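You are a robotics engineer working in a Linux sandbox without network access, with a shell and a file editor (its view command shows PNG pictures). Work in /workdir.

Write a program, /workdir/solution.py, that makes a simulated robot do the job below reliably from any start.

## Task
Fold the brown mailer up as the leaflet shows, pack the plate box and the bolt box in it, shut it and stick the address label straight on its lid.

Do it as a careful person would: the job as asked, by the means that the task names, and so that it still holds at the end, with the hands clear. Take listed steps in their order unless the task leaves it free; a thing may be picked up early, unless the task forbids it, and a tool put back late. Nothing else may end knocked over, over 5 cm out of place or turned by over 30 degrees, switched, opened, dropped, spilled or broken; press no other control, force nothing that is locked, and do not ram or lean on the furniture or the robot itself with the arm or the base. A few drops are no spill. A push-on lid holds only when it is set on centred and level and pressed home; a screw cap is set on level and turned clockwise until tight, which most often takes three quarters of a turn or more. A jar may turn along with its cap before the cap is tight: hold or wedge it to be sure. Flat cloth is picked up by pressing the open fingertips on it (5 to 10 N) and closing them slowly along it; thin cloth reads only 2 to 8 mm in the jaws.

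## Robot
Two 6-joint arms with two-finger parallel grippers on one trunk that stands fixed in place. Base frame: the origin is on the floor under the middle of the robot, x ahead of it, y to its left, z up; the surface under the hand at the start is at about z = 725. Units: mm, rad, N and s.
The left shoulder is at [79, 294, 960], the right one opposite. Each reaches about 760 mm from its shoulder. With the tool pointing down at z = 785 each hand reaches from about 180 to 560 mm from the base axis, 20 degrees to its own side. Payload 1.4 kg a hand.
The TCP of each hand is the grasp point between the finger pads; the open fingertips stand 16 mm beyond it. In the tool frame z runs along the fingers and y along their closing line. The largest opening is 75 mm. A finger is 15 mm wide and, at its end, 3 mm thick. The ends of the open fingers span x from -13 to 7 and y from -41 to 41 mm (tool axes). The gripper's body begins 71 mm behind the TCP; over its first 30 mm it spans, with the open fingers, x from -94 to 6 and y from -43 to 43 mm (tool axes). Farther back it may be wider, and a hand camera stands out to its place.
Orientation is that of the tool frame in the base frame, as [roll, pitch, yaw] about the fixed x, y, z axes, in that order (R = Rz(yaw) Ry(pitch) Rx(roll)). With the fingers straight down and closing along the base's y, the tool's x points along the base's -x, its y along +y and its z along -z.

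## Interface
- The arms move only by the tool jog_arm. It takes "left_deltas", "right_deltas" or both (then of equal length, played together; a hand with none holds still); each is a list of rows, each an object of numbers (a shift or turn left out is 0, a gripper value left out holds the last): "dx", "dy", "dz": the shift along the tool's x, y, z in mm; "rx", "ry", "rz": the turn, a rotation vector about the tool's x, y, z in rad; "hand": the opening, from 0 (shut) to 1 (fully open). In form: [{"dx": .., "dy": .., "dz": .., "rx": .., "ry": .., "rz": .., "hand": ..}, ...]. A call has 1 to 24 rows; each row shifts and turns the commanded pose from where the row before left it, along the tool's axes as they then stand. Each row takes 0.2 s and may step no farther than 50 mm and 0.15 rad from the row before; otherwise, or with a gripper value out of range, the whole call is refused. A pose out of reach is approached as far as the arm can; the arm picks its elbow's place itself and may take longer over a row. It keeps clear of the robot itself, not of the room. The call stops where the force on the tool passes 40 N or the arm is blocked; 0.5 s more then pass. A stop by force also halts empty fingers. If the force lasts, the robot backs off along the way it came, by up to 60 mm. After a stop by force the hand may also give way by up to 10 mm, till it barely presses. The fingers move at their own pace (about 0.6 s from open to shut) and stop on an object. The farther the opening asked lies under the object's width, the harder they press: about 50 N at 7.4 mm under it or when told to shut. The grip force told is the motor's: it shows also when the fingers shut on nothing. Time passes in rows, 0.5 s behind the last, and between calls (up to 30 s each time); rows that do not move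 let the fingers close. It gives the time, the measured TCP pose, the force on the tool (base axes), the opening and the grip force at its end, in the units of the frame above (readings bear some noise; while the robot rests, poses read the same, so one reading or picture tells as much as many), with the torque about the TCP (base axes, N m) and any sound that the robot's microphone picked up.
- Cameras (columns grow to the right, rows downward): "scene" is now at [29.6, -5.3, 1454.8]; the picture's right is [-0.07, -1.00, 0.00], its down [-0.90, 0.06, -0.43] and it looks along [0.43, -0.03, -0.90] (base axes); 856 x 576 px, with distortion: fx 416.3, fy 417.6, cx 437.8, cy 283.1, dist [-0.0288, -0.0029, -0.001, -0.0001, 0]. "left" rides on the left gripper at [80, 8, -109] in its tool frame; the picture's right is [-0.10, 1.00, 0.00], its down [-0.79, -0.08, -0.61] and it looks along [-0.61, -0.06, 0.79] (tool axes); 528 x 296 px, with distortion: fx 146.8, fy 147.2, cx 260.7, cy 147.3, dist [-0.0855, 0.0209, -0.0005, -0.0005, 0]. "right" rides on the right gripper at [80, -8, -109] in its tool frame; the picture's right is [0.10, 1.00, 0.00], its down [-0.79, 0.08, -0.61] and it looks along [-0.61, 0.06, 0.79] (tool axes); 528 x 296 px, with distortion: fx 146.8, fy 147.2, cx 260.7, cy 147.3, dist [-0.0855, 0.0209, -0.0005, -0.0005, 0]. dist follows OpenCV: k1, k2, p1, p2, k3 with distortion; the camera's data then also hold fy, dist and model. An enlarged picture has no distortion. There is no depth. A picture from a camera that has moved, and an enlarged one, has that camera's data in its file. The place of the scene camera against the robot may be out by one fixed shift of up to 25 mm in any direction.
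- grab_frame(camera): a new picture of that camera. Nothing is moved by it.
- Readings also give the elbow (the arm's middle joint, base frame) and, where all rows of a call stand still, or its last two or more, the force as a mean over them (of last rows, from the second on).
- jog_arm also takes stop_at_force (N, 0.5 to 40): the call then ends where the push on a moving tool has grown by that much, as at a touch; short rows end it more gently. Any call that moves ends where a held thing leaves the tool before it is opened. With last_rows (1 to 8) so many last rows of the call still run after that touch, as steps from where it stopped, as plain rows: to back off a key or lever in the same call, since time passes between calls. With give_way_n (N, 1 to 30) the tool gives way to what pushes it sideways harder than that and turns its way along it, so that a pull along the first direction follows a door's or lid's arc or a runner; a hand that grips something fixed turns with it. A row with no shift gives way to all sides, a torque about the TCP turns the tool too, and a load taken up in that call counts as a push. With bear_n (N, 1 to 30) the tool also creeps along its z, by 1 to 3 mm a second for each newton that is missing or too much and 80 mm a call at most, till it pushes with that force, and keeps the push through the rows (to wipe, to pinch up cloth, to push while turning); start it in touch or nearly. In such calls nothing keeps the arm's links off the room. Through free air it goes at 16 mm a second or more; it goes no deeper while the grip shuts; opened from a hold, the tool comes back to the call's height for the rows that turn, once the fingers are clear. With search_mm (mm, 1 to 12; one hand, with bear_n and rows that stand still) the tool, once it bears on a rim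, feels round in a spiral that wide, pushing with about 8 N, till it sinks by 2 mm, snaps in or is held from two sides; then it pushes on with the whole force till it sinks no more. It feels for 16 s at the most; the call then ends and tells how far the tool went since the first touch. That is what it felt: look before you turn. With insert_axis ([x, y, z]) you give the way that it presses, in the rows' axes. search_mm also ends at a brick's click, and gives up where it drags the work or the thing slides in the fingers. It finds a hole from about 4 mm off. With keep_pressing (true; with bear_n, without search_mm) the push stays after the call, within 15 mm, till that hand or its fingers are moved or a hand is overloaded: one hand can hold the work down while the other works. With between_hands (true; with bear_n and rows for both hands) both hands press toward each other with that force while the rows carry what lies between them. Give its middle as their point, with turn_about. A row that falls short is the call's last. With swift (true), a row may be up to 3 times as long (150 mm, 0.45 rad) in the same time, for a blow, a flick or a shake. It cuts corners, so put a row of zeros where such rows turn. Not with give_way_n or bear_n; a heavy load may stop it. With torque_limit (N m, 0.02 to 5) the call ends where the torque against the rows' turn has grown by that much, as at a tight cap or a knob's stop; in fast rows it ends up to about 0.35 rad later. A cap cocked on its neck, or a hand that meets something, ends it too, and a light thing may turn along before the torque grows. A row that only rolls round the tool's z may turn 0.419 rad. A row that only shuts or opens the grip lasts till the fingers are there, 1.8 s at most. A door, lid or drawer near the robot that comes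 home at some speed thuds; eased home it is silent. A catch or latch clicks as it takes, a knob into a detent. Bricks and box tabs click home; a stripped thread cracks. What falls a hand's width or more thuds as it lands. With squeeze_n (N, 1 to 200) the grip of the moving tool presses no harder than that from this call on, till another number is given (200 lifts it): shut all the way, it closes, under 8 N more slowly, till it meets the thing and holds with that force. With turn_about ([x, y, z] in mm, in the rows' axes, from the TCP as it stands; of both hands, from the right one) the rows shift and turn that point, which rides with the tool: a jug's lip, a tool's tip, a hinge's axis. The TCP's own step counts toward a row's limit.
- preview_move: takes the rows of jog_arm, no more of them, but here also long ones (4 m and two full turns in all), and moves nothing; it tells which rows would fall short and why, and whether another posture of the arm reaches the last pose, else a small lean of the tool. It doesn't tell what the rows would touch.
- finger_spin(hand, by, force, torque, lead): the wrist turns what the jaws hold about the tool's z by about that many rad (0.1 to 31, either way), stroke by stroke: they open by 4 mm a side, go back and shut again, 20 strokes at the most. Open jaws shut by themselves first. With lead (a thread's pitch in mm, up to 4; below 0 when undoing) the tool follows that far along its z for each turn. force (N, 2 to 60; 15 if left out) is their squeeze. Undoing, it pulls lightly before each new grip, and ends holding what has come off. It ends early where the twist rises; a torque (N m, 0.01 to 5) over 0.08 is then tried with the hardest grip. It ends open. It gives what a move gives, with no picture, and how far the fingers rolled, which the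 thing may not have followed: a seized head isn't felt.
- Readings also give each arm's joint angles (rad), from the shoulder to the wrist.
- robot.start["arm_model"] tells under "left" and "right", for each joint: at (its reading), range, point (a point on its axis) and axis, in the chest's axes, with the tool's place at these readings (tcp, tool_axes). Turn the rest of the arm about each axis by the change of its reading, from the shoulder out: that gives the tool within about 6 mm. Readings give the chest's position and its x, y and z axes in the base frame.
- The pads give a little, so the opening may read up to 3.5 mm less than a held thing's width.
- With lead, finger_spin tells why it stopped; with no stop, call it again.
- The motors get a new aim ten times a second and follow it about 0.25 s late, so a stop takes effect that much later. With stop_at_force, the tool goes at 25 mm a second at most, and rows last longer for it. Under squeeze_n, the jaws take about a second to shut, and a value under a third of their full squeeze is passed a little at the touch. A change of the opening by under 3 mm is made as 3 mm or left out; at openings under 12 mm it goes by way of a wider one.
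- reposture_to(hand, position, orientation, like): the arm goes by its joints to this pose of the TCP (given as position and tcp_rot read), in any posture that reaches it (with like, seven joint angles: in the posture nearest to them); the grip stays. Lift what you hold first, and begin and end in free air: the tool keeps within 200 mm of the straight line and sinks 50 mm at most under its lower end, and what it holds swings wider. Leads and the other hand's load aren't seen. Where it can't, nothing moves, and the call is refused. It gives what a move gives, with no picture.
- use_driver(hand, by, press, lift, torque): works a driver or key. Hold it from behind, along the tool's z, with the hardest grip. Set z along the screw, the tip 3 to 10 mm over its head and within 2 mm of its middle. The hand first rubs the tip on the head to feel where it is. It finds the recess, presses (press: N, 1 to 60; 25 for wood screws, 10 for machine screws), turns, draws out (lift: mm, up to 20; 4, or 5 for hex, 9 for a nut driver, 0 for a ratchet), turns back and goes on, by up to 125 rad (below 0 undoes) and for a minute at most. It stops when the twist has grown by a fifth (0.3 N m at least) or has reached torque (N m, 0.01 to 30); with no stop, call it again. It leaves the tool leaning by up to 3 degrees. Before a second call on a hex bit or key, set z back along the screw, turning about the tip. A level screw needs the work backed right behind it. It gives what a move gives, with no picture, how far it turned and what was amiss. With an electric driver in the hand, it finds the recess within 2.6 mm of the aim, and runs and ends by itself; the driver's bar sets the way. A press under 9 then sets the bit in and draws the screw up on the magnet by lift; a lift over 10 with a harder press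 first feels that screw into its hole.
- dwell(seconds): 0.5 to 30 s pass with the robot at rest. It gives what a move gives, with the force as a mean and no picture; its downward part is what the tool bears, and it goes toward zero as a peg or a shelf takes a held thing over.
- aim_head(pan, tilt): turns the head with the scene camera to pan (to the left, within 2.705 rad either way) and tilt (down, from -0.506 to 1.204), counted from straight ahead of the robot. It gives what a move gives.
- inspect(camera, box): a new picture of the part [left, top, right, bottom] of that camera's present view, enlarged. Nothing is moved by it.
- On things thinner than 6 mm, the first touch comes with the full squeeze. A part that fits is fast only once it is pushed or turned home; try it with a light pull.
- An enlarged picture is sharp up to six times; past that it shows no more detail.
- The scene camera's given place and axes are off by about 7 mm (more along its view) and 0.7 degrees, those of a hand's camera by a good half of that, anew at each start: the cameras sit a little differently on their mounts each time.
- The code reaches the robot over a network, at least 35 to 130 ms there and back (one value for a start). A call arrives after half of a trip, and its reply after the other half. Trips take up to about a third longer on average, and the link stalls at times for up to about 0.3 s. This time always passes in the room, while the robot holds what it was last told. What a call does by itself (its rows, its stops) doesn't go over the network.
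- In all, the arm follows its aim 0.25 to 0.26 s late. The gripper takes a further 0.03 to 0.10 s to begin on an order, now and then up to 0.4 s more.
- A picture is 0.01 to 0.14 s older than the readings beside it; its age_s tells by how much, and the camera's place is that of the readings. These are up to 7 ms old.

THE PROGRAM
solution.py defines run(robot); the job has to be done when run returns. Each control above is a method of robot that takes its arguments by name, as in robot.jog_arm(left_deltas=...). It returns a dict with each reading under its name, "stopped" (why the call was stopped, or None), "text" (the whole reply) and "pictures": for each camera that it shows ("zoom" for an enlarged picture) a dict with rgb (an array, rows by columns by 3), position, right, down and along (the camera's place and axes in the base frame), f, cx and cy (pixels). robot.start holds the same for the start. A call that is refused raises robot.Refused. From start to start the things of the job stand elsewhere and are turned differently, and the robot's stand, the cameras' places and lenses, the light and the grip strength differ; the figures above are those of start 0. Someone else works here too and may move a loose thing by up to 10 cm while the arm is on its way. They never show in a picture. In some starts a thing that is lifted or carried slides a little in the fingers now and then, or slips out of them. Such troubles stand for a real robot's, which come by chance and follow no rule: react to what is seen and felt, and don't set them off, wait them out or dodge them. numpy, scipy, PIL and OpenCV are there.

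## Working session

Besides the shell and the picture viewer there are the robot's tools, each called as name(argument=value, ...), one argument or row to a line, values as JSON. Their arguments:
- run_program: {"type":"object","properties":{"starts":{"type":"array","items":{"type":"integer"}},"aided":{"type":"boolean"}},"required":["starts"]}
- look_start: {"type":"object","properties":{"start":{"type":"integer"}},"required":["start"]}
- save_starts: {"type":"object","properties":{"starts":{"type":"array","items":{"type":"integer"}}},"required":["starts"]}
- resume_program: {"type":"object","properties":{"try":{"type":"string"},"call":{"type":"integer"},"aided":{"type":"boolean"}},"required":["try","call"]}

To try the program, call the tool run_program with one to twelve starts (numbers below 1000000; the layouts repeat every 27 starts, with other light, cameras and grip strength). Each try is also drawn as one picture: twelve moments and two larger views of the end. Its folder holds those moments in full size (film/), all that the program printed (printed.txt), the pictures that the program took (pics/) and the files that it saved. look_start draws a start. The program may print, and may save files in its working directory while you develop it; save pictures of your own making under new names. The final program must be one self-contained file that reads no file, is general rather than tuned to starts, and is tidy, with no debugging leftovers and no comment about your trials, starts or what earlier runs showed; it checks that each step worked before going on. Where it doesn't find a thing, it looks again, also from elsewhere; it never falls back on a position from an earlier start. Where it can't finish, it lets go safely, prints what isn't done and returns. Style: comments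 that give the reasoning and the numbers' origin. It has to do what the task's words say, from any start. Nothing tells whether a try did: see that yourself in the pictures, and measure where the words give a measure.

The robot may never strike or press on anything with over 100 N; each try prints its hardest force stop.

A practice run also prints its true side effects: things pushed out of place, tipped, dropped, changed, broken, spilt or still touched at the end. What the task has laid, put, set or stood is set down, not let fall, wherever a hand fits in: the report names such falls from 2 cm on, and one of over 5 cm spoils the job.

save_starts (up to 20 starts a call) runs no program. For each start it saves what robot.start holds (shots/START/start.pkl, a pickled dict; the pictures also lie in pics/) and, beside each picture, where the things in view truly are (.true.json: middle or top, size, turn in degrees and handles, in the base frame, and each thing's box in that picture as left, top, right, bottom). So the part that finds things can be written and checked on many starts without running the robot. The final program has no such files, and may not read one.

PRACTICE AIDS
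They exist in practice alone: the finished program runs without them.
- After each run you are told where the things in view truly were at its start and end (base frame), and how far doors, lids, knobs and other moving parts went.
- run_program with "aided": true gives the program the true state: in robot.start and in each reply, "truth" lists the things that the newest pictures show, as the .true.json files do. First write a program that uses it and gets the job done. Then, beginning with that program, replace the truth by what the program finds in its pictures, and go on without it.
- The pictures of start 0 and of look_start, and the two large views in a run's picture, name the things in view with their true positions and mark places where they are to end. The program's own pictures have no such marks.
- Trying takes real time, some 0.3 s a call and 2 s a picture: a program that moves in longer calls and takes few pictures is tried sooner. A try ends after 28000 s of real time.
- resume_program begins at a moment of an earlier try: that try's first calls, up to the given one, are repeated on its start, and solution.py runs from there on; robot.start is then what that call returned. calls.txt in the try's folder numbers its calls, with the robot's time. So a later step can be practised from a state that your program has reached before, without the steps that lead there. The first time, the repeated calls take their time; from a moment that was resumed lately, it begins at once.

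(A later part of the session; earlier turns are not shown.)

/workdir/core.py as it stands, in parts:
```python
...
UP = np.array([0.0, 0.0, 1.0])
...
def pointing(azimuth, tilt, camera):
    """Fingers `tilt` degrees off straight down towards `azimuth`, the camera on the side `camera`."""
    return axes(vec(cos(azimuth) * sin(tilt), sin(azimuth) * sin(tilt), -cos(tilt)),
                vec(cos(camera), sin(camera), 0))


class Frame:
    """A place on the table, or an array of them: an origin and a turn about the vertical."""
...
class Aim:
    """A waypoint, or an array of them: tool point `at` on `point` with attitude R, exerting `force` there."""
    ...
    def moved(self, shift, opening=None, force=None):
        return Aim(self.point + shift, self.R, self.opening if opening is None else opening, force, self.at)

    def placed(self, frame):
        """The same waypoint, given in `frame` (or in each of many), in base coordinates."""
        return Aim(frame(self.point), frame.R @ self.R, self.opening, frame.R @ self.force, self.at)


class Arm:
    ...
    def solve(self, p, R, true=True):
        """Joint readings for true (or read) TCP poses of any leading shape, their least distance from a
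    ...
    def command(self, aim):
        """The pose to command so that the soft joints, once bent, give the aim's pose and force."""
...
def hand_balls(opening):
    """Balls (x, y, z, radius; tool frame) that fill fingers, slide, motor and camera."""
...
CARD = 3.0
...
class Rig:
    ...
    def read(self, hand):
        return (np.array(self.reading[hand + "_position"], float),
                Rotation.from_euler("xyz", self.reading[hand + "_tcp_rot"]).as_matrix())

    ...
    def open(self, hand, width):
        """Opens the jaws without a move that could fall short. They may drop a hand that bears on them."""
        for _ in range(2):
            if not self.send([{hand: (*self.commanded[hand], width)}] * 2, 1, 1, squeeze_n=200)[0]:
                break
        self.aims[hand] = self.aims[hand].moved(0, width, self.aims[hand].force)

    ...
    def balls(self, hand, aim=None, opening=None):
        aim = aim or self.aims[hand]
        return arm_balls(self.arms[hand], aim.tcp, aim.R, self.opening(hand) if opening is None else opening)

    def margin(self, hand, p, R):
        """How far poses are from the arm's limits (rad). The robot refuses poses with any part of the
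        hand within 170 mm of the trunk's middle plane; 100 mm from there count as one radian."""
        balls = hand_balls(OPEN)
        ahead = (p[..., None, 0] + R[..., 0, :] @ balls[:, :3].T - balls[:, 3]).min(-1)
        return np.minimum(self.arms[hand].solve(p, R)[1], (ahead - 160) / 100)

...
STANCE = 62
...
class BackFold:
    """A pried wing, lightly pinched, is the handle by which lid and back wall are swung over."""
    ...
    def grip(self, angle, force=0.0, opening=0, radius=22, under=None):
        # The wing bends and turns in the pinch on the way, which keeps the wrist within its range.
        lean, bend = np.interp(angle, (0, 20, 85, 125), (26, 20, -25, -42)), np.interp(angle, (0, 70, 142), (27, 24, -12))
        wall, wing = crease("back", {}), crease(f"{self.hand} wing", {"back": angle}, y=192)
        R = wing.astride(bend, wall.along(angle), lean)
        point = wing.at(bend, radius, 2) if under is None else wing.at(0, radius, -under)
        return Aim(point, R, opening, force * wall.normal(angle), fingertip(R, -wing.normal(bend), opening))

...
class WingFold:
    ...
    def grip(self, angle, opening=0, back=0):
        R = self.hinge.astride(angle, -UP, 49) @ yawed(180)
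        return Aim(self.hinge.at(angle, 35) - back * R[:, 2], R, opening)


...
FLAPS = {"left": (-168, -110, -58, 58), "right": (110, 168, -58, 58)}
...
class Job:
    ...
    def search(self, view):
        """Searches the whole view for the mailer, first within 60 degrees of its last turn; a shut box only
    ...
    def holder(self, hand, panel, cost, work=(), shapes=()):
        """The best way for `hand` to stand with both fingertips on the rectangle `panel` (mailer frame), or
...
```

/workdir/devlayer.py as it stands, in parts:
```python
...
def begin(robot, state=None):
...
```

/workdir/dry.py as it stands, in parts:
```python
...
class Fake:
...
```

```bash
cd /workdir; grep -vE "travel (left|right) attempt 0" runs/137_start65/log.txt | cut -c1-200 | awk '/== .*right side wall locked/{f=1} f' | head -60; grep -vE "travel" runs/137_start65/verbose.txt | awk '/== .*right side roll/{f=1} f' | head -50 | cut -c1-200
```

```text
== 1796s right side wall locked
   arrange from [429.  75.] -88 worth [-66.] to [420.  13.] -106 worth 25
   route cost 12 space 7
   look share 0.55 moved [-11.  15.] 3.5
      true/seen | err [-2. -1.] 0.5
   reset left
   search 0.77 [427.  34. 725.] -103
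   look share 0.82 moved [ 1. -3.] -0.1
      true/seen | err [-5. -0.] 0.7
   arrange from [424.  34.] -103 worth [-2.] to [420.  13.] -106 worth 25
   route cost 4 space 31
   approach 0.73
   look share 0.84 moved [-9.  1.] 1.5
      true/seen | err [-5. -1.] 0.5
   arranged [423.  22.] -104 worth [20.]
== 1839s right back ear folded 
   pusher cost 101 180/39/-114 180/39/-114 180/39/-114 180/39/-114 160/39/-118 140/39/-122 140/39/-122 131/52/-120 115/52/-119 115/52/-96 115/52/-96 115/52/-96 98/52/-82 98/52/-82
   look share 0.84 moved [-0. -0.] -0.1
      true/seen Rbe=92/90 | err [-5. -1.] 0.4
== 1868s right front ear folded
   pusher cost 120 180/39/25 160/39/27 160/39/27 164/52/14 164/52/-16 164/52/-47 164/52/-47 164/52/-47 164/52/-47 164/52/-47 164/52/-47 164/52/-70 164/52/-70 180/52/-54
   look share 0.84 moved [0. 1.] 0.2
      true/seen | err [-5. -0.] 0.6
== 1898s right side roll
   arranged [424.  22.] -104 worth [26.]
   look share 0.85 moved [ 0. -0.] 0.0
      true/seen | err [-5. -1.] 0.6
   BLOCKED the right side wall is not locked: the finger is held back
   look share 0.83 moved [ 0. -0.] 0.0
      true/seen Rfe=95/100 | err [-5. -1.] 0.6
== 1932s right side wall locked RETRY
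== 1932s right side roll
   arranged [424.  21.] -104 worth [26.]
   approach 0.75
   look share 0.83 moved [-0. -0.] 0.0
      true/seen | err [-5. -1.] 0.6
   BLOCKED the right side wall is not locked: the finger is held back
   look share 0.83 moved [-0. -0.] -0.1
      true/seen | err [-5. -1.] 0.5
== 1976s right side wall locked RETRY
== 1976s right side roll
   arranged [423.  21.] -104 worth [26.]
   approach 0.79
   look share 0.82 moved [-0. -0.] 0.1
      true/seen | err [-5. -1.] 0.6
   BLOCKED the right side wall is not locked: the finger is held back
   look share 0.84 moved [ 0. -1.] -0.3
      true/seen | err [-5. -0.] 0.3
== 2020s right side wall locked RETRY
== 2020s right side roll
   arranged [422.  22.] -105 worth [26.]
   approach 0.79
   look share 0.83 moved [0. 0.] 0.0
      true/seen | err [-5. -1.] 0.4
   BLOCKED the right side wall is not locked: the finger is held back
   look share 0.84 moved [ 1. -1.] -0.4
      true/seen | err [-6. -1.] 0.9
== 2064s right side wall locked RETRY
== 2064s right side roll
   arranged [420.  21.] -105 worth [26.]
== 1898s right side roll
 arranged [424 22] -104 worth [26]
 look share 0.85 moved [0 -0] 0.0
 true/seen | err [-5 -1] 0.6
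1907s roll_side:2058 l e[-6 0 -1] F[0 -0 13] w9/34 r e[13 -1 -7] F[4 -0 1] w0/37 | Rinner=10 Rtop=-2
1910s track:1875 l e[-5 0 -0] F[-3 -1 13] w9/34 r e[-8 1 7] F[-0 -0 -1] w0/36 | Rinner=13
1911s track:1875 l e[-5 0 -0] F[-2 0 13] w9/34 r e[-6 -2 6] F[0 -1 1] w37/0 
1912s track:1875 l e[-5 0 -0] F[-2 -0 14] w9/34 r e[-1 -7 -1] F[1 -0 -0] w74/0 
1914s track:1875 l e[-5 0 -0] F[-2 0 14] w9/34 r e[ 4 -13 -15] F[-0 1 -1] w74/0 
1915s track:1875 l e[-5 -0 -0] F[0 -1 13] w9/34 r e[12 -14 -20] F[0 1 0] w74/0 
 BLOCKED the right side wall is not locked: the finger is held back
1916s recover:2593 r e[0 0 -0] F[-1 1 -0] w74/0 
1919s recover:2593 l e[-3 4 5] F[-1 1 0] w9/34 
1922s recover:2603 r e[1 -1 -2] F[0 1 -1] w74/0 | Ltop=90
1924s recover:2603 l e[-0 -2 -3] F[-0 0 0] w23/0 
 look share 0.83 moved [0 -0] 0.0
 true/seen Rfe=95/100 | err [-5 -1] 0.6
== 1932s right side wall locked RETRY
== 1932s right side roll
 arranged [424 21] -104 worth [26]
 approach 0.75
1945s hold_wall:1736 l e[0 1 3] F[-1 0 1] w32/0 
1947s hold_wall:1737 l e[0 1 2] F[-0 -0 1] w9/34 | Linner=91
1950s hold_wall:1741 l e[2 -4 -4] F[0 1 10] w9/33 
 look share 0.83 moved [-0 -0] 0.0
 true/seen | err [-5 -1] 0.6
1953s roll_side:2058 l e[1 -4 -5] F[1 -0 11] w9/33 r e[1 -1 1] F[-0 -1 1] w0/41 
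1955s track:1875 l e[3 -4 -5] F[-0 -2 12] w9/33 r e[-7 0 7] F[0 -0 -1] w0/42 
1956s track:1875 l e[3 -4 -5] F[0 -0 13] w9/33 r e[-6 -3 6] F[1 -3 0] w37/0 
1958s track:1875 l e[3 -4 -5] F[1 -1 11] w9/33 r e[-1 -7 -1] F[2 -2 1] w75/0 
1959s track:1875 l e[4 -4 -5] F[-1 -2 11] w9/33 r e[ 5 -13 -15] F[0 1 -2] w75/0 
 BLOCKED the right side wall is not locked: the finger is held back
1960s recover:2593 r e[0 -0 -0] F[-1 -0 0] w75/0 
1963s recover:2593 l e[-2 4 5] F[0 2 0] w9/33 
1967s recover:2603 r e[2 -1 -3] F[0 -1 -1] w75/0 
1969s recover:2603 l e[-1 -2 -4] F[1 0 -0] w23/0 
 look share 0.83 moved [-0 -0] -0.1
 true/seen | err [-5 -1] 0.5
== 1976s right side wall locked RETRY
== 1976s right side roll
 arranged [423 21] -104 worth [26]
 approach 0.79
1989s hold_wall:1736 l e[0 1 3] F[1 -1 0] w32/0 
1992s hold_wall:1737 l e[1 0 2] F[-0 -0 1] w9/33 
1995s hold_wall:1741 l e[1 -4 -5] F[1 1 12] w9/34 
 look share 0.82 moved [-0 -0] 0.1
 true/seen | err [-5 -1] 0.6
1997s roll_side:2058 l e[2 -4 -4] F[0 2 12] w9/33 r e[1 -2 1] F[1 -0 1] w0/41 
2000s track:1875 l e[3 -4 -5] F[-1 1 11] w9/33 r e[-8 0 7] F[-0 1 1] w0/42 
2001s track:1875 l e[3 -4 -4] F[-0 -1 13] w9/33 r e[-6 -3 5] F[1 -0 -1] w37/0 
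```

```bash
cd /workdir; grep -h "holder" runs/13[7-9]_start*/log.txt runs/143_start*/log.txt | awk '{print $4}' | sort -n | awk '{a[NR]=$1} END{print NR; for(i=1;i<=40;i++) printf "%s ", a[i]; print ""}'; grep -E "holder .* score -([3-9][0-9]|[0-9]{3})" runs/13[7-9]_start*/log.txt runs/143_start*/log.txt | cut -c1-160
```

```text
418
-101 -98 -87 -57 -47 -46 -46 -45 -45 -45 -45 -45 -45 -44 -44 -44 -44 -43 -36 -34 -34 -32 -29 -29 -28 -27 -27 -26 -26 -26 -26 -25 -24 -11 -9 -7 -6 -6 -6 -5 
runs/138_start110/log.txt:   holder right score -44 at [148. -19.   3.] z [-4.  0. -9.] x [-9.  0.  4.]
runs/138_start111/log.txt:   holder right score -46 at [148. -19.   3.] z [-4.  0. -9.] x [-9.  0.  4.]
runs/138_start115/log.txt:   holder right score -44 at [148. -19.   3.] z [-4.  0. -9.] x [-9.  0.  4.]
runs/138_start119/log.txt:   holder right score -87 at [148. -19.   3.] z [-6.  0. -8.] x [-8.  0.  6.]
runs/138_start121/log.txt:   holder left score -57 at [-160.  -19.    3.] z [ 4.  0. -9.] x [9. 0. 4.]
runs/138_start122/log.txt:   holder left score -34 at [-160.  -19.    3.] z [ 4.  0. -9.] x [9. 0. 4.]
runs/138_start127/log.txt:   holder right score -45 at [148. -19.   3.] z [-4.  0. -9.] x [-9.  0.  4.]
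runs/138_start131/log.txt:   holder left score -36 at [-160.  -19.    3.] z [ 4.  0. -9.] x [9. 0. 4.]
runs/139_start139/log.txt:   holder right score -45 at [148. -19.   3.] z [-4.  0. -9.] x [-9.  0.  4.]
runs/139_start143/log.txt:   holder left score -34 at [-160.  -19.    3.] z [ 4.  0. -9.] x [9. 0. 4.]
runs/139_start144/log.txt:   holder right score -43 at [148. -19.   3.] z [-4.  0. -9.] x [-9.  0.  4.]
runs/139_start156/log.txt:   holder right score -45 at [148. -19.   3.] z [-4.  0. -9.] x [-9.  0.  4.]
runs/139_start160/log.txt:   holder right score -44 at [148. -19.   3.] z [-4.  0. -9.] x [-9.  0.  4.]
runs/143_start139/log.txt:   holder right score -46 at [148. -19.   3.] z [-4.  0. -9.] x [-9.  0.  4.]
runs/143_start166/log.txt:   holder right score -45 at [148. -19.   3.] z [-4.  0. -9.] x [-9.  0.  4.]
runs/143_start168/log.txt:   holder left score -32 at [-160.  -19.    3.] z [ 4.  0. -9.] x [9. 0. 4.]
runs/143_start189/log.txt:   holder right score -45 at [148. -19.   3.] z [-4.  0. -9.] x [-9.  0.  4.]
runs/143_start191/log.txt:   holder right score -45 at [148. -19.   3.] z [-4.  0. -9.] x [-9.  0.  4.]
runs/143_start213/log.txt:   holder right score -44 at [148. -19.   3.] z [-4.  0. -9.] x [-9.  0.  4.]
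runs/143_start65/log.txt:   holder right score -98 at [148.  19.   3.] z [-4.  0. -9.] x [-9.  0.  4.]
runs/143_start65/log.txt:   holder left score -47 at [-160.  -19.    3.] z [ 4.  0. -9.] x [9. 0. 4.]
runs/143_start65/log.txt:   holder right score -101 at [133.   0.   3.] z [-6.  0. -8.] x [-8.  0.  6.]
```

```bash
cd /workdir; cat dry.py | head -80; cat build.sh dryall.sh final.py S; cat whole.py
```

```text
import sys,glob,runpy,os,time
sys.path.insert(0,'/workdir')
from dev import *
class Fake:
    class Refused(Exception): pass
    def __init__(s,n):
        s.start=pickle.load(open(f'/workdir/shots/{n}/start.pkl','rb'))
        T={t['name']:t for f in glob.glob(f'/workdir/shots/{n}/pics/*.true.json') for t in json.load(open(f))['things']}
        s.start['truth']=list(T.values()); s.r=dict(s.start); s.r.pop('truth')
        s.c={h:pose(s.r,h) for h in('left','right')}; s.n=0; s.r['text']=''; s.rows=0
    def set(s,c,w):
        s.c=dict(c)
        for h in w: s.r[h+'_gripper_width']=w[h]
    def jog_arm(s,**kw):
        s.n+=1
        for h in s.c:
            for i,w in enumerate(kw.get(h+'_deltas',[])):
                p,R=s.c[h]; d=A([w.get(a,0) for a in('dx','dy','dz')]); v=A([w.get(a,0) for a in('rx','ry','rz')])
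                assert np.linalg.norm(d)<=50 and np.linalg.norm(v)<=.15
                s.c[h]=p+R@d,R@rot(v); s.r['time_s']+=.2
                if 'hand' in w: s.r[h+'_gripper_width']=75*w['hand']
            p=s.c[h][0].copy(); s.r[h+'_position']=list(p); s.r[h+'_tcp_rot']=list(Ro.from_matrix(s.c[h][1]).as_euler('xyz'))
        s.r['time_s']+=.6
        s.sq=kw.get('squeeze_n',getattr(s,'sq',0))
        if s.sq==20: s.r['left_gripper_width']=47
        return dict(s.r)
    def grab_frame(s,camera): return dict(pictures=s.start['pictures'])
    def inspect(s,camera,box): return dict(s.r,pictures={'zoom':s.start['pictures'][camera]})
    def dwell(s,seconds): s.r['time_s']+=seconds; return dict(s.r)
    def reposture_to(s,**k): return dict(s.r)
    def aim_head(s,**k): return dict(s.r)
D='/workdir/tmp/dry'+sys.argv[1]; os.makedirs(D,exist_ok=True); os.chdir(D); os.system('rm -f *'); os.environ['DRY']='1'
f=Fake(int(sys.argv[1])); t=time.time()
try: runpy.run_path(os.environ.get('SOL','/workdir/solution.py'))['run'](f); print('dry ok',f.n,'calls',round(f.r['time_s']),'s; cpu',round(time.time()-t,1))
finally:
    import re
    pat=sys.argv[2] if len(sys.argv)>2 else 'WARN|holder|attempt [0-9][0-9]'; near={}
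    for l in open('log.txt'):
        if not re.search(pat,l): continue
        m=re.match(r'NEAR (\w+):(\d+) (\w+) (.*?) (-?\d+) \[',l)
        if m: k=(m[1],m[3],m[4]); near[k]=min(near.get(k,(99,0)),(int(m[5]),int(m[2])))
        else: print(l.rstrip()[:170])
    for k,v in near.items(): print('NEAR',*k,*v)
#!/bin/bash
# ./build.sh exp.py : core + dev layer + experiment -> solution.py
cd /workdir; cat src/[a-y]_*.py > core.py
if [ -n "$1" ]; then cat core.py devlayer.py $1 > solution.py; else cat core.py src/z_*.py > solution.py; fi
#!/bin/bash
cd /workdir; cp solution.py tmp/sol_dry.py; mkdir -p tmp/dryout; rm -f tmp/dryout/*
export SOL=/workdir/tmp/sol_dry.py OMP_NUM_THREADS=1 OPENBLAS_NUM_THREADS=1
printf "%s\n" ${STARTS:-$(seq 0 26)} | xargs -P ${P:-2} -I{} sh -c "nice python3 dry.py {} '==|WARN|arrange|slide|route|grip|pusher cost|attempt [0-9]{3}|NEAR.*(box|feeder|leaflet)|holder' > tmp/dryout/{}.txt 2>&1"
echo done > tmp/dryout/done
"""core + z_run without the development hooks -> final.out.py"""
import ast, glob, re, sys
text = open('src/_head.txt').read() + ''.join(open(f).read() for f in sorted(glob.glob('src/[a-z]_*.py')))
HOOKS = {'note', 'trace', 'shown', 'seen_block', 'begun'}
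lines = text.split('\n'); drop = set()
for n in ast.walk(ast.parse(text)):
    if isinstance(n, ast.Expr) and isinstance(n.value, ast.Call) and isinstance(n.value.func, ast.Attribute) and n.value.func.attr in HOOKS:
        drop |= set(range(n.lineno - 1, n.end_lineno))
    if isinstance(n, ast.FunctionDef) and n.name in HOOKS:
        drop |= set(range(n.lineno - 2, n.end_lineno))
for n in ast.walk(ast.parse(text)):
    if isinstance(n, ast.If) and not n.orelse and all(b.lineno - 1 in drop for b in n.body):
        drop |= set(range(n.lineno - 1, n.end_lineno))
text = '\n'.join(l for i, l in enumerate(lines) if i not in drop)
for a in ("        rig.clicks += self.dry\n", " * (not self.dry)", " and not self.dry", " or self.dry"):
    text = text.replace(a, '')
exec(open('final_subs.py').read())
assert 'dry' not in text
tree = ast.parse(text)
# unused names
for f in ast.walk(tree):
    if isinstance(f, ast.FunctionDef):
        st = {n.id for n in ast.walk(f) if isinstance(n, ast.Name) and isinstance(n.ctx, ast.Store)} | {a.arg for a in f.args.args} | {n.name for n in ast.walk(f) if isinstance(n, ast.ExceptHandler) and n.name}
        ld = {n.id for n in ast.walk(f) if isinstance(n, ast.Name) and isinstance(n.ctx, ast.Load)}
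        if st - ld - {'_', 'self'}: print('unused in', f.name, st - ld - {'_', 'self'})
words = re.findall(r'\w+', text)
for n in ast.walk(tree):
    names = [n.name] if isinstance(n, (ast.FunctionDef, ast.ClassDef)) else [n.attr] if isinstance(n, ast.Attribute) and isinstance(n.ctx, ast.Store) else [n.id] if isinstance(n, ast.Name) and n.id.isupper() and isinstance(n.ctx, ast.Store) else []
    for k in names:
        if words.count(k) < 2 and not k.startswith('__') and k != 'run': print('never used', k)
loads = {n.attr for n in ast.walk(tree) if isinstance(n, ast.Attribute) and isinstance(n.ctx, ast.Load)}
print('attributes never read', {n.attr for n in ast.walk(tree) if isinstance(n, ast.Attribute) and isinstance(n.ctx, ast.Store)} - loads)
print('methods never called', {m.name for c in tree.body if isinstance(c, ast.ClassDef) for m in c.body if isinstance(m, ast.FunctionDef) and not m.name.startswith('__')} - loads)
open('final.out.py', 'w').write(text)
L = text.split('\n'); print(len(L), 'lines;', sum(len(l) > 120 for l in L), 'over 120,', sum(len(l) > 140 for l in L), 'over 140; longest', max(map(len, L)))
#!/usr/bin/env python3
# ./S 107 : short summary of all runs with that number
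import sys,glob,re
for d in sorted(glob.glob(f'/workdir/runs/{sys.argv[1]}_*'),key=lambda d:int(d.split('start')[-1])):
    try: L=open(d+'/log.txt').read().split('\n')
    except Exception: print(d,'no log'); continue
    out=[]; step=''
    for l in L:
        l=re.sub(r' +',' ',l.replace('. ',' ').replace('.]',']')).strip()
        if l.startswith('=='):
            step=' '.join(l.split()[1:6])
            if 'RETRY' in l: out.append('R:'+l[3:-6])
        elif 'BLOCKED' in l: out.append(f'B@{step.split(" ")[0]}:'+l.split(': ',1)[-1][:60] if ': ' in l else l)
        elif l.startswith(('CRASH','END')): out.append(l[:150])
        elif l.startswith('SNAP') and ('done' in l or 'crash' in l): out.append(re.sub(r'[LR](be|fe|inner|outer|top)=(8[4-9]|9[0-6]) ','',l)[:260])
        elif re.search('thud|crack|fell',l): out.append(l[:80])
    print(d.split('/')[-1],'|',' ; '.join(out))
@guarded
def run(robot):
    job = begin(robot); TRACE[0] = 0; WATCH[:] = ['plate box', 'bolt box', 'address label']
    for step in (job.get_ready, job.fold_walls, lambda: job.fold_side('left'), lambda: job.fold_side('right'), job.pack_boxes, job.shut, job.label):
        job.persist(step)
    job.finish()
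    job.snap('done')
```

```bash
cd /workdir; cat src/c_rig.py
```

```text
# ---------------------------------------------------------------- moving the hands

class Rig:
    """Both arms. The robot takes relative rows only, so the commanded poses are kept here."""

    def __init__(self, robot):
        self.robot, self.reading = robot, robot.start
        chest = np.array(robot.start["chest position"], float)
        self.arms = {h: Arm(robot.start["arm_model"][h], chest) for h in HANDS}
        self.commanded = {h: self.read(h) for h in HANDS}
        self.mounts = {h: (robot.start["pictures"][h]["position"] - self.read(h)[0]) @ self.read(h)[1] for h in HANDS}
        self.aims = {h: self.here(h) for h in HANDS}
        self.clicks, self.adrift = 0, set()

    def read(self, hand):
        return (np.array(self.reading[hand + "_position"], float),
                Rotation.from_euler("xyz", self.reading[hand + "_tcp_rot"]).as_matrix())

    def pose(self, hand):
        return self.arms[hand].true(*self.read(hand))

    def camera_error(self, hand, read, errors=None):
        """The rigid motion (R, t) from where the hand's camera is said to be to where it is."""
        arm = self.arms[hand]
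        errors = arm.errors if errors is None else errors
        p, R = arm.true(*read, errors)
        Q = R @ turn(np.radians(errors[12:])) @ read[1].T
        return Q, p + R @ (self.mounts[hand] + errors[9:12]) - Q @ (read[0] + read[1] @ self.mounts[hand])

    def tip(self, hand, at=TIP):
        p, R = self.pose(hand)
        return p + R @ at

    def here(self, hand, at=TIP):
        return Aim(self.tip(hand, at), self.pose(hand)[1], at=at)

    def force(self, hand):
        """The force on the tool."""
        return np.array(self.reading[hand + "_ft_force"], float)

    def opening(self, hand):
        return self.reading[hand + "_gripper_width"]

    def squeeze(self, hand):
        return self.reading[hand + "_gripper_force"]

    def call(self, control, **arguments):
        try:
            self.reading = getattr(self.robot, control)(**arguments)
        except self.robot.Refused as reason:
            self.aims = {h: self.here(h) for h in HANDS}
            raise Blocked(reason) from None
        self.clicks += self.reading["text"].count("click")

    def rows(self, goals, step, swing):
        """Cuts the way through `goals` ({hand: (position, attitude, opening)}) into rows.
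        Each comes with the commanded poses that it leads to."""
        now, rows = dict(self.commanded), []
        for goal in goals:
            start = dict(now)
            turns = {h: rotvec(start[h][1].T @ goal[h][1]) for h in goal}
            count = int(np.ceil(max(1, *(max(np.linalg.norm(goal[h][0] - start[h][0]) / step,
                                             np.linalg.norm(turns[h]) / swing) - 1e-6 for h in goal))))
            for share in np.arange(1, count + 1) / count:
                row = {}
                for h, (end, _, opening) in goal.items():
                    p, R = start[h][0] + (end - start[h][0]) * share, start[h][1] @ turn(turns[h] * share)
                    delta = np.r_[now[h][1].T @ (p - now[h][0]), rotvec(now[h][1].T @ R)]
                    row[h] = dict(zip(("dx", "dy", "dz", "rx", "ry", "rz"), map(float, delta)))
                    if opening is not None:
                        row[h]["hand"] = float(np.clip(opening / OPEN, 0, 1))
                    now[h] = p, R
                rows.append((row, dict(now)))
        return rows

    def send(self, goals, step, swing, **options):
        """Plays `goals`. If it is stopped, it gives the reason and the goals (for both hands) that are left."""
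        rows = self.rows(goals, step, swing)
        for first in range(0, len(rows), 24):
            part = rows[first:first + 24]
            self.call("jog_arm", **{h + "_deltas": [row[h] for row, _ in part] for h in part[0][0]}, **options)
            reason = self.reading["stopped"] or "".join(re.findall(r"\w+ hand out of reach.*?row \d+", self.reading["text"])[:1])
            if reason:
                # A stop changes the commands of both hands, and so does a row that falls short.
                self.reckon()
                return reason, [{h: (*poses[h], OPEN * row[h]["hand"] if "hand" in row.get(h, ()) else None) for h in HANDS}
                                for row, poses in rows[first + int(re.search(r"row (\d+)", reason)[1]) - 1:]]
            self.commanded = part[-1][1]
        return None, []

    def go(self, paths, step=30.0, swing=0.13, **options):
        """Plays {hand: aim or list of aims} together, `step` mm and `swing` rad a row at the most."""
        paths = {h: path if isinstance(path, list) else [path] for h, path in paths.items()}
        aims = [{h: path[min(i, len(path) - 1)] for h, path in paths.items()} for i in range(max(map(len, paths.values())))]
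        goals, left, stalls = [{h: (*self.arms[h].command(a), a.opening) for h, a in both.items()} for both in aims], np.inf, 0
        while True:
            reason, goals = self.send(goals, step, swing, **options)
            if not reason:
                return self.aims.update(aims[-1])
            # A pressing finger that slips on the card can jolt the force reading past its limit, and card may spring
            # out from between the fingers. Neither is a reason to give up, unless the move gets no farther.
            hand = re.search(r"(left|right) hand", reason)[1]
            pressing = any(a.force.any() for a in [self.aims[hand], *paths.get(hand, ())])
            stalls = 0 if len(goals) < left - 1 else stalls + 1
            go_on = stalls < 3 if "held thing" in reason else not stalls and pressing and "force" in reason
            # A stop takes the load off both arms; the one that held the card down gets it back first.
            for h in HANDS:
                if self.aims[h].force[2] < -10 and (go_on or h != hand):
                    self.send([{h: (*goals[0][h][:2], None)}], 10, swing)
            if not go_on:
                self.aims = {h: self.here(h) for h in HANDS}
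                raise Blocked(reason)
            step, left = min(step, 12), len(goals)

    def reckon(self):
        """Works out the hands' commands, roughly: the load that is read stems from how far each joint trails
        them. A newton of noise makes 6 mm, so several readings are taken."""
        loads = []
        for seconds in [1.5] + [0.5] * 9:
            self.wait(seconds)
            loads.append([(self.force(hand), self.reading[hand + "_wrist_torque"]) for hand in HANDS])
        for hand, (force, torque) in zip(HANDS, np.mean(loads, 0)):
            arm, (p, R) = self.arms[hand], self.read(hand)
            q = arm.solve(p, R, False)[0]
            p0, R0, pts, axs = arm.chain(q)
            torques = np.cross(axs, p0 - pts) @ force / 1000 + axs @ torque
            p1, R1 = arm.chain(q - torques / arm.STIFFNESS / 1.06)[:2]
            self.commanded[hand] = p + p1 - p0, R1 @ R0.T @ R
        self.adrift = set(HANDS)

    def reset(self, hand):
        """Gives a hand in free air its present pose as its command, which is then known exactly again."""
        pose = self.read(hand)
        self.call("reposture_to", hand=hand, position=self.reading[hand + "_position"],
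                  orientation=self.reading[hand + "_tcp_rot"], like=self.reading[hand + "_joint angles"])
        self.commanded[hand] = pose
        self.adrift.discard(hand)

    def settle(self, hand, aim):
        """Goes to an aim in free air and makes up for sag and friction. Gives a function that does so for
        other aims nearby."""
        shift, spin = np.zeros(3), np.zeros(3)
        mend = lambda a: Aim(a.point + shift, turn(spin) @ a.R, a.opening, a.force, a.at)
        for _ in range(4):
            self.go({hand: mend(aim)}, step=15)
            miss, twist = aim.point - self.tip(hand, aim.at), rotvec(aim.R @ self.pose(hand)[1].T)
            if np.linalg.norm(miss) < 1.2 and np.linalg.norm(twist) < 0.012:
                break
            shift, spin = np.clip(shift + 0.8 * miss, -15, 15), np.clip(spin + 0.8 * twist, -0.08, 0.08)
        return mend

    def open(self, hand, width):
        """Opens the jaws without a move that could fall short. They may drop a hand that bears on them."""
        for _ in range(2):
            if not self.send([{hand: (*self.commanded[hand], width)}] * 2, 1, 1, squeeze_n=200)[0]:
                break
        self.aims[hand] = self.aims[hand].moved(0, width, self.aims[hand].force)

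    def wait(self, seconds):
        self.call("dwell", seconds=seconds)

    def touch(self, hand, aim):
        """Lowers the tool point from where it is onto the surface at `aim`; gives the height read there."""
        self.go({hand: [aim.moved(12 * UP), aim.moved(-2 * UP), aim.moved(-4 * UP, force=-3 * UP)]}, step=7)
        return self.tip(hand, aim.at)[2]

    def press(self, hand, aim, force):
        """Stands the hand on `aim` with a downward force. The arm is stiff that way, so the full force is
        fed forward from the pose read in a light touch, not from the pose aimed at."""
        self.go({hand: [aim.moved(6 * UP), aim, aim.moved(0, force=-9 * UP)]}, step=8)
        self.go({hand: self.here(hand, aim.at).moved(0, aim.opening, -force * UP)}, step=6)

    def balls(self, hand, aim=None, opening=None):
        aim = aim or self.aims[hand]
        return arm_balls(self.arms[hand], aim.tcp, aim.R, self.opening(hand) if opening is None else opening)

    def margin(self, hand, p, R):
        """How far poses are from the arm's limits (rad). The robot refuses poses with any part of the
        hand within 170 mm of the trunk's middle plane; 100 mm from there count as one radian."""
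        balls = hand_balls(OPEN)
        ahead = (p[..., None, 0] + R[..., 0, :] @ balls[:, :3].T - balls[:, 3]).min(-1)
        return np.minimum(self.arms[hand].solve(p, R)[1], (ahead - 160) / 100)

    def glide(self, hand, start, end):
        """Waypoints from one aim to another with all joints turning evenly, which keeps off their limits."""
        arm = self.arms[hand]
        a, b = arm.solve(start.tcp, start.R)[0], arm.solve(end.tcp, end.R)[0]
        poses = [arm.place(q) for q in np.linspace(a, b, int(max(np.abs(b - a).max() / 0.1, np.linalg.norm(end.tcp - start.tcp) / 25)) + 2)[1:-1]]
        return [Aim(p + R @ TIP, R, end.opening) for p, R in poses] + [end]
```

```bash
cd /workdir; cp -r src tmp/src_143; cat > tmp/off.py <<'E'
"""offline harness: from off import *; job = load(state_pkl)"""
import sys, os, re
sys.path.insert(0, '/workdir'); os.environ['DRY'] = '1'
os.makedirs('/workdir/tmp/offrun', exist_ok=True); os.chdir('/workdir/tmp/offrun')
src = open('/workdir/dry.py').read().split("D='/workdir")[0]
exec(src)
import glob as _g
exec(compile(''.join(open(f).read() for f in sorted(_g.glob('/workdir/' + os.environ.get('SRC', 'src') + '/[a-y]_*.py'))) + open('/workdir/devlayer.py').read(), 'core', 'exec'))
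def load(state, n=None):
    n = int(re.search(r'start(\d+)', state)[1]) % 27 if n is None else n
    job = begin(Fake(n), '/workdir/runs/' + state); Job.note = lambda s, *t: print('  ', *t)
    return job
E
cat > tmp/h65.py <<'E'
import sys; sys.path.insert(0,'/workdir/tmp')
from off import *
job = load('143_start65/back_wall_stand_241.pkl')
for o, yaw in (((406, 78), -88), ((417, 108), -85)):
    job.mailer = Frame([*o, 725.], yaw)
    move = BackFold('left', job.angles)
    st = move.work['right'][1].placed(job.mailer); arm = job.rig.arms['right']
    print('margin', job.rig.margin('right', st.tcp, st.R), job.rig.margin('right', *arm.command(st)), np.degrees(arm.solve(st.tcp, st.R)[0]), np.degrees(arm.range).T)
    c, r = job.rig.balls('right', st, st.opening)
    for n, cl in job.things.items(): print(n, (cKDTree(cl).query([c, c + 25 * UP])[0] - r).min(1))
    job.angles['back'] = 44; job.rig.aims['left'] = move.grip(44).placed(job.mailer)
    a = job.holder('right', FLAPS['right'], lambda x, y: abs(x), move.second[::2], [{"back": a} for a in (90, 110, 125, move.over)]).placed(job.mailer)
    c, r = job.rig.balls('right', a, a.opening)
    for n, cl in job.things.items(): print(n, (cKDTree(cl).query([c, c + 25 * UP])[0] - r).min(1))
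    job.angles['back'] = 0
E
python3 tmp/h65.py
```

```text
margin 0.12328185998113161 0.07750641200930142 [ 19.  43. 113.  16.  67. 111.] [[-148.  -88.    2.  -88.    2. -118.]
 [ 173.  118.  175.   88.  178.  118.]]
leaflet [236. 245.]
feeder [44. 45.]
plate box [466. 474.]
bolt box [432. 432.]
label [33. 30.]
   holder right score -97 at [148. -19.   3.] z [-6.  0. -8.] x [-8.  0.  6.]
leaflet [226. 233.]
feeder [44. 44.]
plate box [484. 484.]
bolt box [432. 433.]
label [35. 29.]
margin 0.12454761897732691 0.07975480214009445 [ 22.  48. 103.  22.  67. 111.] [[-148.  -88.    2.  -88.    2. -118.]
 [ 173.  118.  175.   88.  178.  118.]]
leaflet [217. 226.]
feeder [22. 22.]
plate box [438. 447.]
bolt box [396. 396.]
label [15.  9.]
   holder right score -97 at [148. -19.   3.] z [-6.  0. -8.] x [-8.  0.  6.]
leaflet [204. 211.]
feeder [20. 20.]
plate box [454. 454.]
bolt box [397. 397.]
label [15. 13.]
```

```bash
cd /workdir; awk '/== 817s/{f=1} /== 981s/{f=0} f' runs/143_start65/verbose.txt | tail -48 | cut -c1-190; ls runs/143_start65/film; ls runs/143_start65/pics | tail -60 | head -40 | tr '\n' ' '
```

```text
 slid miss [1 -0 0] bias [1 -0 0] miss [3 1 0] bias [2 0 0]
885s draw:1870 l e[-1 -3 -3] F[-1 -0 -1] w0/42 r e[-1 -1 -4] F[-1 1 -1] w0/42 
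 travel left attempt 0 lack 0 ends [ -6 -278] [-197 -10]
888s travel:1594 l e[1 -1 -1] F[0 1 0] w0/41 
 travel right attempt 9 lack 0 ends [ -5 -212] [-209 -10]
894s travel:1594 r e[-1 1 -2] F[1 1 -1] w0/42 
 look share 0.82 moved [-1 2] 0.1
 true/seen Lwing=23/4! | err [-7 -1] 0.4
 arranged [417 108] -85 worth [9]
 travel left attempt 0 lack 0 ends [-192 -10] [-8 -57]
898s travel:1594 l e[-1 -1 1] F[-1 0 -1] w50/0 
 holder right score 17 at [28 -10 3] z [-2 0 -10] x [10 -0 -2]
 travel right attempt 0 lack 0 ends [-209 -10] [ 2 -46]
904s travel:1594 r e[-1 0 3] F[4 -3 1] w62/0 
 approach 0.79
906s stand:1654 r e[-1 -1 0] F[-0 1 9] w62/0 
910s stand:1654 r e[2 -4 -5] F[-0 -2 26] w62/0 
912s fold_back:1993 l e[0 -1 2] F[-0 -2 -0] w50/0 r e[2 -4 -5] F[-0 -2 26] w62/0 
913s fold_back:1994 l e[0 -1 2] F[-0 -2 0] w20/0 r e[2 -4 -5] F[0 -1 25] w62/0 
916s fold_back:1995 l e[1 -2 4] F[-1 -0 1] w3/13 r e[2 -3 -5] F[0 -1 27] w62/0 | back=26 Lwing=25 lid=7
917s track:1904 l e[-1 -3 -5] F[-2 2 -1] w3/13 r e[3 -3 -5] F[-1 2 26] w62/0 | back=40 lid=-0
919s track:1904 l e[-3 -3 -7] F[-1 3 -2] w3/13 r e[3 -2 -5] F[1 -2 26] w62/0 | back=58
920s track:1904 l e[-6 -3 -9] F[-2 2 -2] w3/13 r e[3 -2 -5] F[-1 1 27] w62/0 | back=73
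921s track:1904 l e[-8 -3 -10] F[-3 5 -4] w3/14 r e[3 -2 -5] F[0 -1 26] w62/0 | back=81 Lwing=20 lid=2
924s fold_back:2000 l e[-1 -3 -6] F[-1 -3 -1] w3/13 r e[2 -4 -5] F[0 -1 26] w62/0 | back=41 Lwing=27
927s let_go:1659 r e[0 -0 -5] F[1 0 -2] w62/0 
 holder right score -101 at [133 0 3] z [-6 0 -8] x [-8 0 6]
 travel right attempt 39 lack 0 ends [-9 3] [28 -26]
936s travel:1594 l e[-1 -2 -4] F[1 -1 0] w3/13 r e[2 -2 1] F[-1 -2 1] w62/0 
939s stand:1654 l e[-1 -2 -4] F[-0 -2 -1] w3/13 r e[3 1 -2] F[0 0 11] w62/0 | Rinner=10 Rtop=-2 M[427 108 727]-85
943s stand:1654 l e[-1 -2 -4] F[-0 -1 0] w3/12 r e[2 -5 -6] F[0 -1 27] w62/1 | Rtop=-0
944s track:1904 l e[1 1 -0] F[-1 4 -1] w3/13 r e[3 -5 -6] F[-1 -2 27] w62/0 | Lwing=24 Router=2 M[427 108 730]-85
946s track:1904 l e[1 1 -1] F[-1 3 -2] w3/14 r e[3 -4 -6] F[1 -3 27] w62/0 
947s track:1904 l e[-2 0 -3] F[-1 1 0] w3/14 r e[4 -4 -5] F[2 -2 27] w62/0 | Lwing=18
949s track:1904 l e[-4 1 -3] F[-5 4 -1] w3/13 r e[3 -4 -5] F[2 -1 26] w62/0 | Lwing=11
950s track:1904 l e[-7 3 -3] F[-3 4 0] w3/14 r e[3 -4 -5] F[2 -3 28] w62/0 | Lwing=4 Rbe=-10
952s track:1904 l e[-9 7 1] F[-3 4 -0] w3/14 r e[3 -4 -5] F[1 -0 26] w62/0 | Lwing=-4 Rbe=-23
953s track:1904 l e[-11 10 3] F[-6 0 4] w3/14 r e[3 -5 -6] F[1 -1 27] w62/0 | Lbe=-2 Lwing=-9 Rbe=-28
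965s fold_back:2007 l e[-5 -4 -7] F[-1 -3 -1] w3/13 r e[2 -7 -6] F[-1 -0 26] w62/0 | Lwing=18 Rbe=-14
966s fold_back:2008 l e[-2 -1 -1] F[0 -0 0] w30/0 r e[2 -7 -6] F[-0 0 27] w62/0 | back=79 Lwing=6 Router=0 M[425 108 727]-85
968s fold_back:2009 l e[2 -3 -1] F[-0 -0 0] w30/0 r e[2 -7 -6] F[2 -0 27] w62/0 
972s let_go:1659 r e[-1 0 -3] F[-1 0 -0] w62/0 | Rinner=15
 travel left attempt 0 lack 0 ends [ -4 -103] [-193 -10]
974s travel:1594 l e[2 2 1] F[-1 2 1] w30/0 
 travel right attempt 28 lack 0 ends [29 -26] [-209 -10]
981s travel:1594 r e[-1 1 -1] F[1 1 0] w62/0 
 look share 0.86 moved [2 2] 0.6
 true/seen back=79/79 Lwing=6/7 Rinner=15/19 | err [-6 -1] 1.0
00_0s.png
01_112s.png
02_243s.png
03_465s.png
04_583s.png
05_801s.png
06_863s.png
07_1050s.png
08_1229s.png
09_1390s.png
10_1480s.png
11_1507s.png
684_zoom.json 684_zoom.png 685_scene.json 685_scene.png 687_zoom.json 687_zoom.png 704_zoom.json 704_zoom.png 705_scene.json 705_scene.png 706_zoom.json 706_zoom.png 707_zoom.json 707_zoom.png 710_scene.json 710_scene.png 714_zoom.json 714_zoom.png 728_zoom.json 728_zoom.png 729_scene.json 729_scene.png 730_zoom.json 730_zoom.png 731_zoom.json 731_zoom.png 733_scene.json 733_scene.png 741_zoom.json 741_zoom.png 743_zoom.json 743_zoom.png 757_zoom.json 757_zoom.png 758_scene.json 758_scene.png 759_zoom.json 759_zoom.png 760_zoom.json 760_zoom.png 
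```

```bash
cd /workdir; cat > tmp/h65b.py <<'E'
import sys; sys.path.insert(0,'/workdir/tmp')
from off import *
job = load('143_start65/left_side_wall_locked_481.pkl')
job.mailer = Frame([417, 108, 725.], -85)
for tilt in (24, 36):
  for x, y in ((133, 0), (148, -19), (148, 19)):
    a = Aim((x, y, CARD), pointing(180, tilt, 180), STANCE).placed(job.mailer)
    out = []
    for up in (0, 25):
        c, r = job.rig.balls('right', a.moved(up * UP), a.opening)
        out += [f"{n[:4]} {(cKDTree(cl).query(c)[0] - r).min():.0f}@{(cKDTree(cl).query(c)[0] - r).argmin()}" for n, cl in job.things.items() if n in ('label', 'feeder')]
    print(tilt, x, y, *out, 'margin %.2f' % job.rig.margin('right', a.tcp, a.R))
print(len(hand_balls(62)), job.blocks['label'].centre, job.blocks['label'].yaw)
print(hand_balls(62)[-8:])
E
python3 tmp/h65b.py; python3 - <<'E'
from PIL import Image
import glob
fs=['/workdir/runs/143_start65/film/06_863s.png','/workdir/runs/143_start65/film/07_1050s.png']
ims=[Image.open(f) for f in fs]; print(ims[0].size)
w,h=ims[0].size
o=Image.new('RGB',(1400,600))
for i,im in enumerate(ims): o.paste(im.crop((int(w*.35),int(h*.15),int(w*.8),int(h*.72))).resize((700,600)),(700*i,0))
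o.save('/workdir/tmp/f65.png')
E
```

```text
24 133 0 feed 12@21 labe -4@30 feed 13@21 labe -0@30 margin 0.10
24 148 -19 feed 22@21 labe 15@30 feed 22@21 labe 9@19 margin 0.12
24 148 19 feed -11@21 labe -16@27 feed -8@21 labe -8@19 margin 0.15
36 133 0 feed 10@21 labe 5@27 feed 10@21 labe -3@30 margin 0.14
36 148 -19 feed 20@21 labe 15@27 feed 20@21 labe 13@27 margin 0.17
36 148 19 feed -11@30 labe -11@24 feed -12@30 labe -10@27 margin 0.19
37 [ 529. -109.  800.] -113.39361897817467
[[ -76.    0.  -86.   20.]
 [ -76.   26.  -86.   20.]
 [ -44.    0. -120.   34.]
 [ -44.    0. -166.   40.]
 [  10.    0. -127.    9.]
 [  35.    0. -127.    9.]
 [  60.    0. -127.    9.]
 [  86.    0. -126.   22.]]
(640, 400)
```

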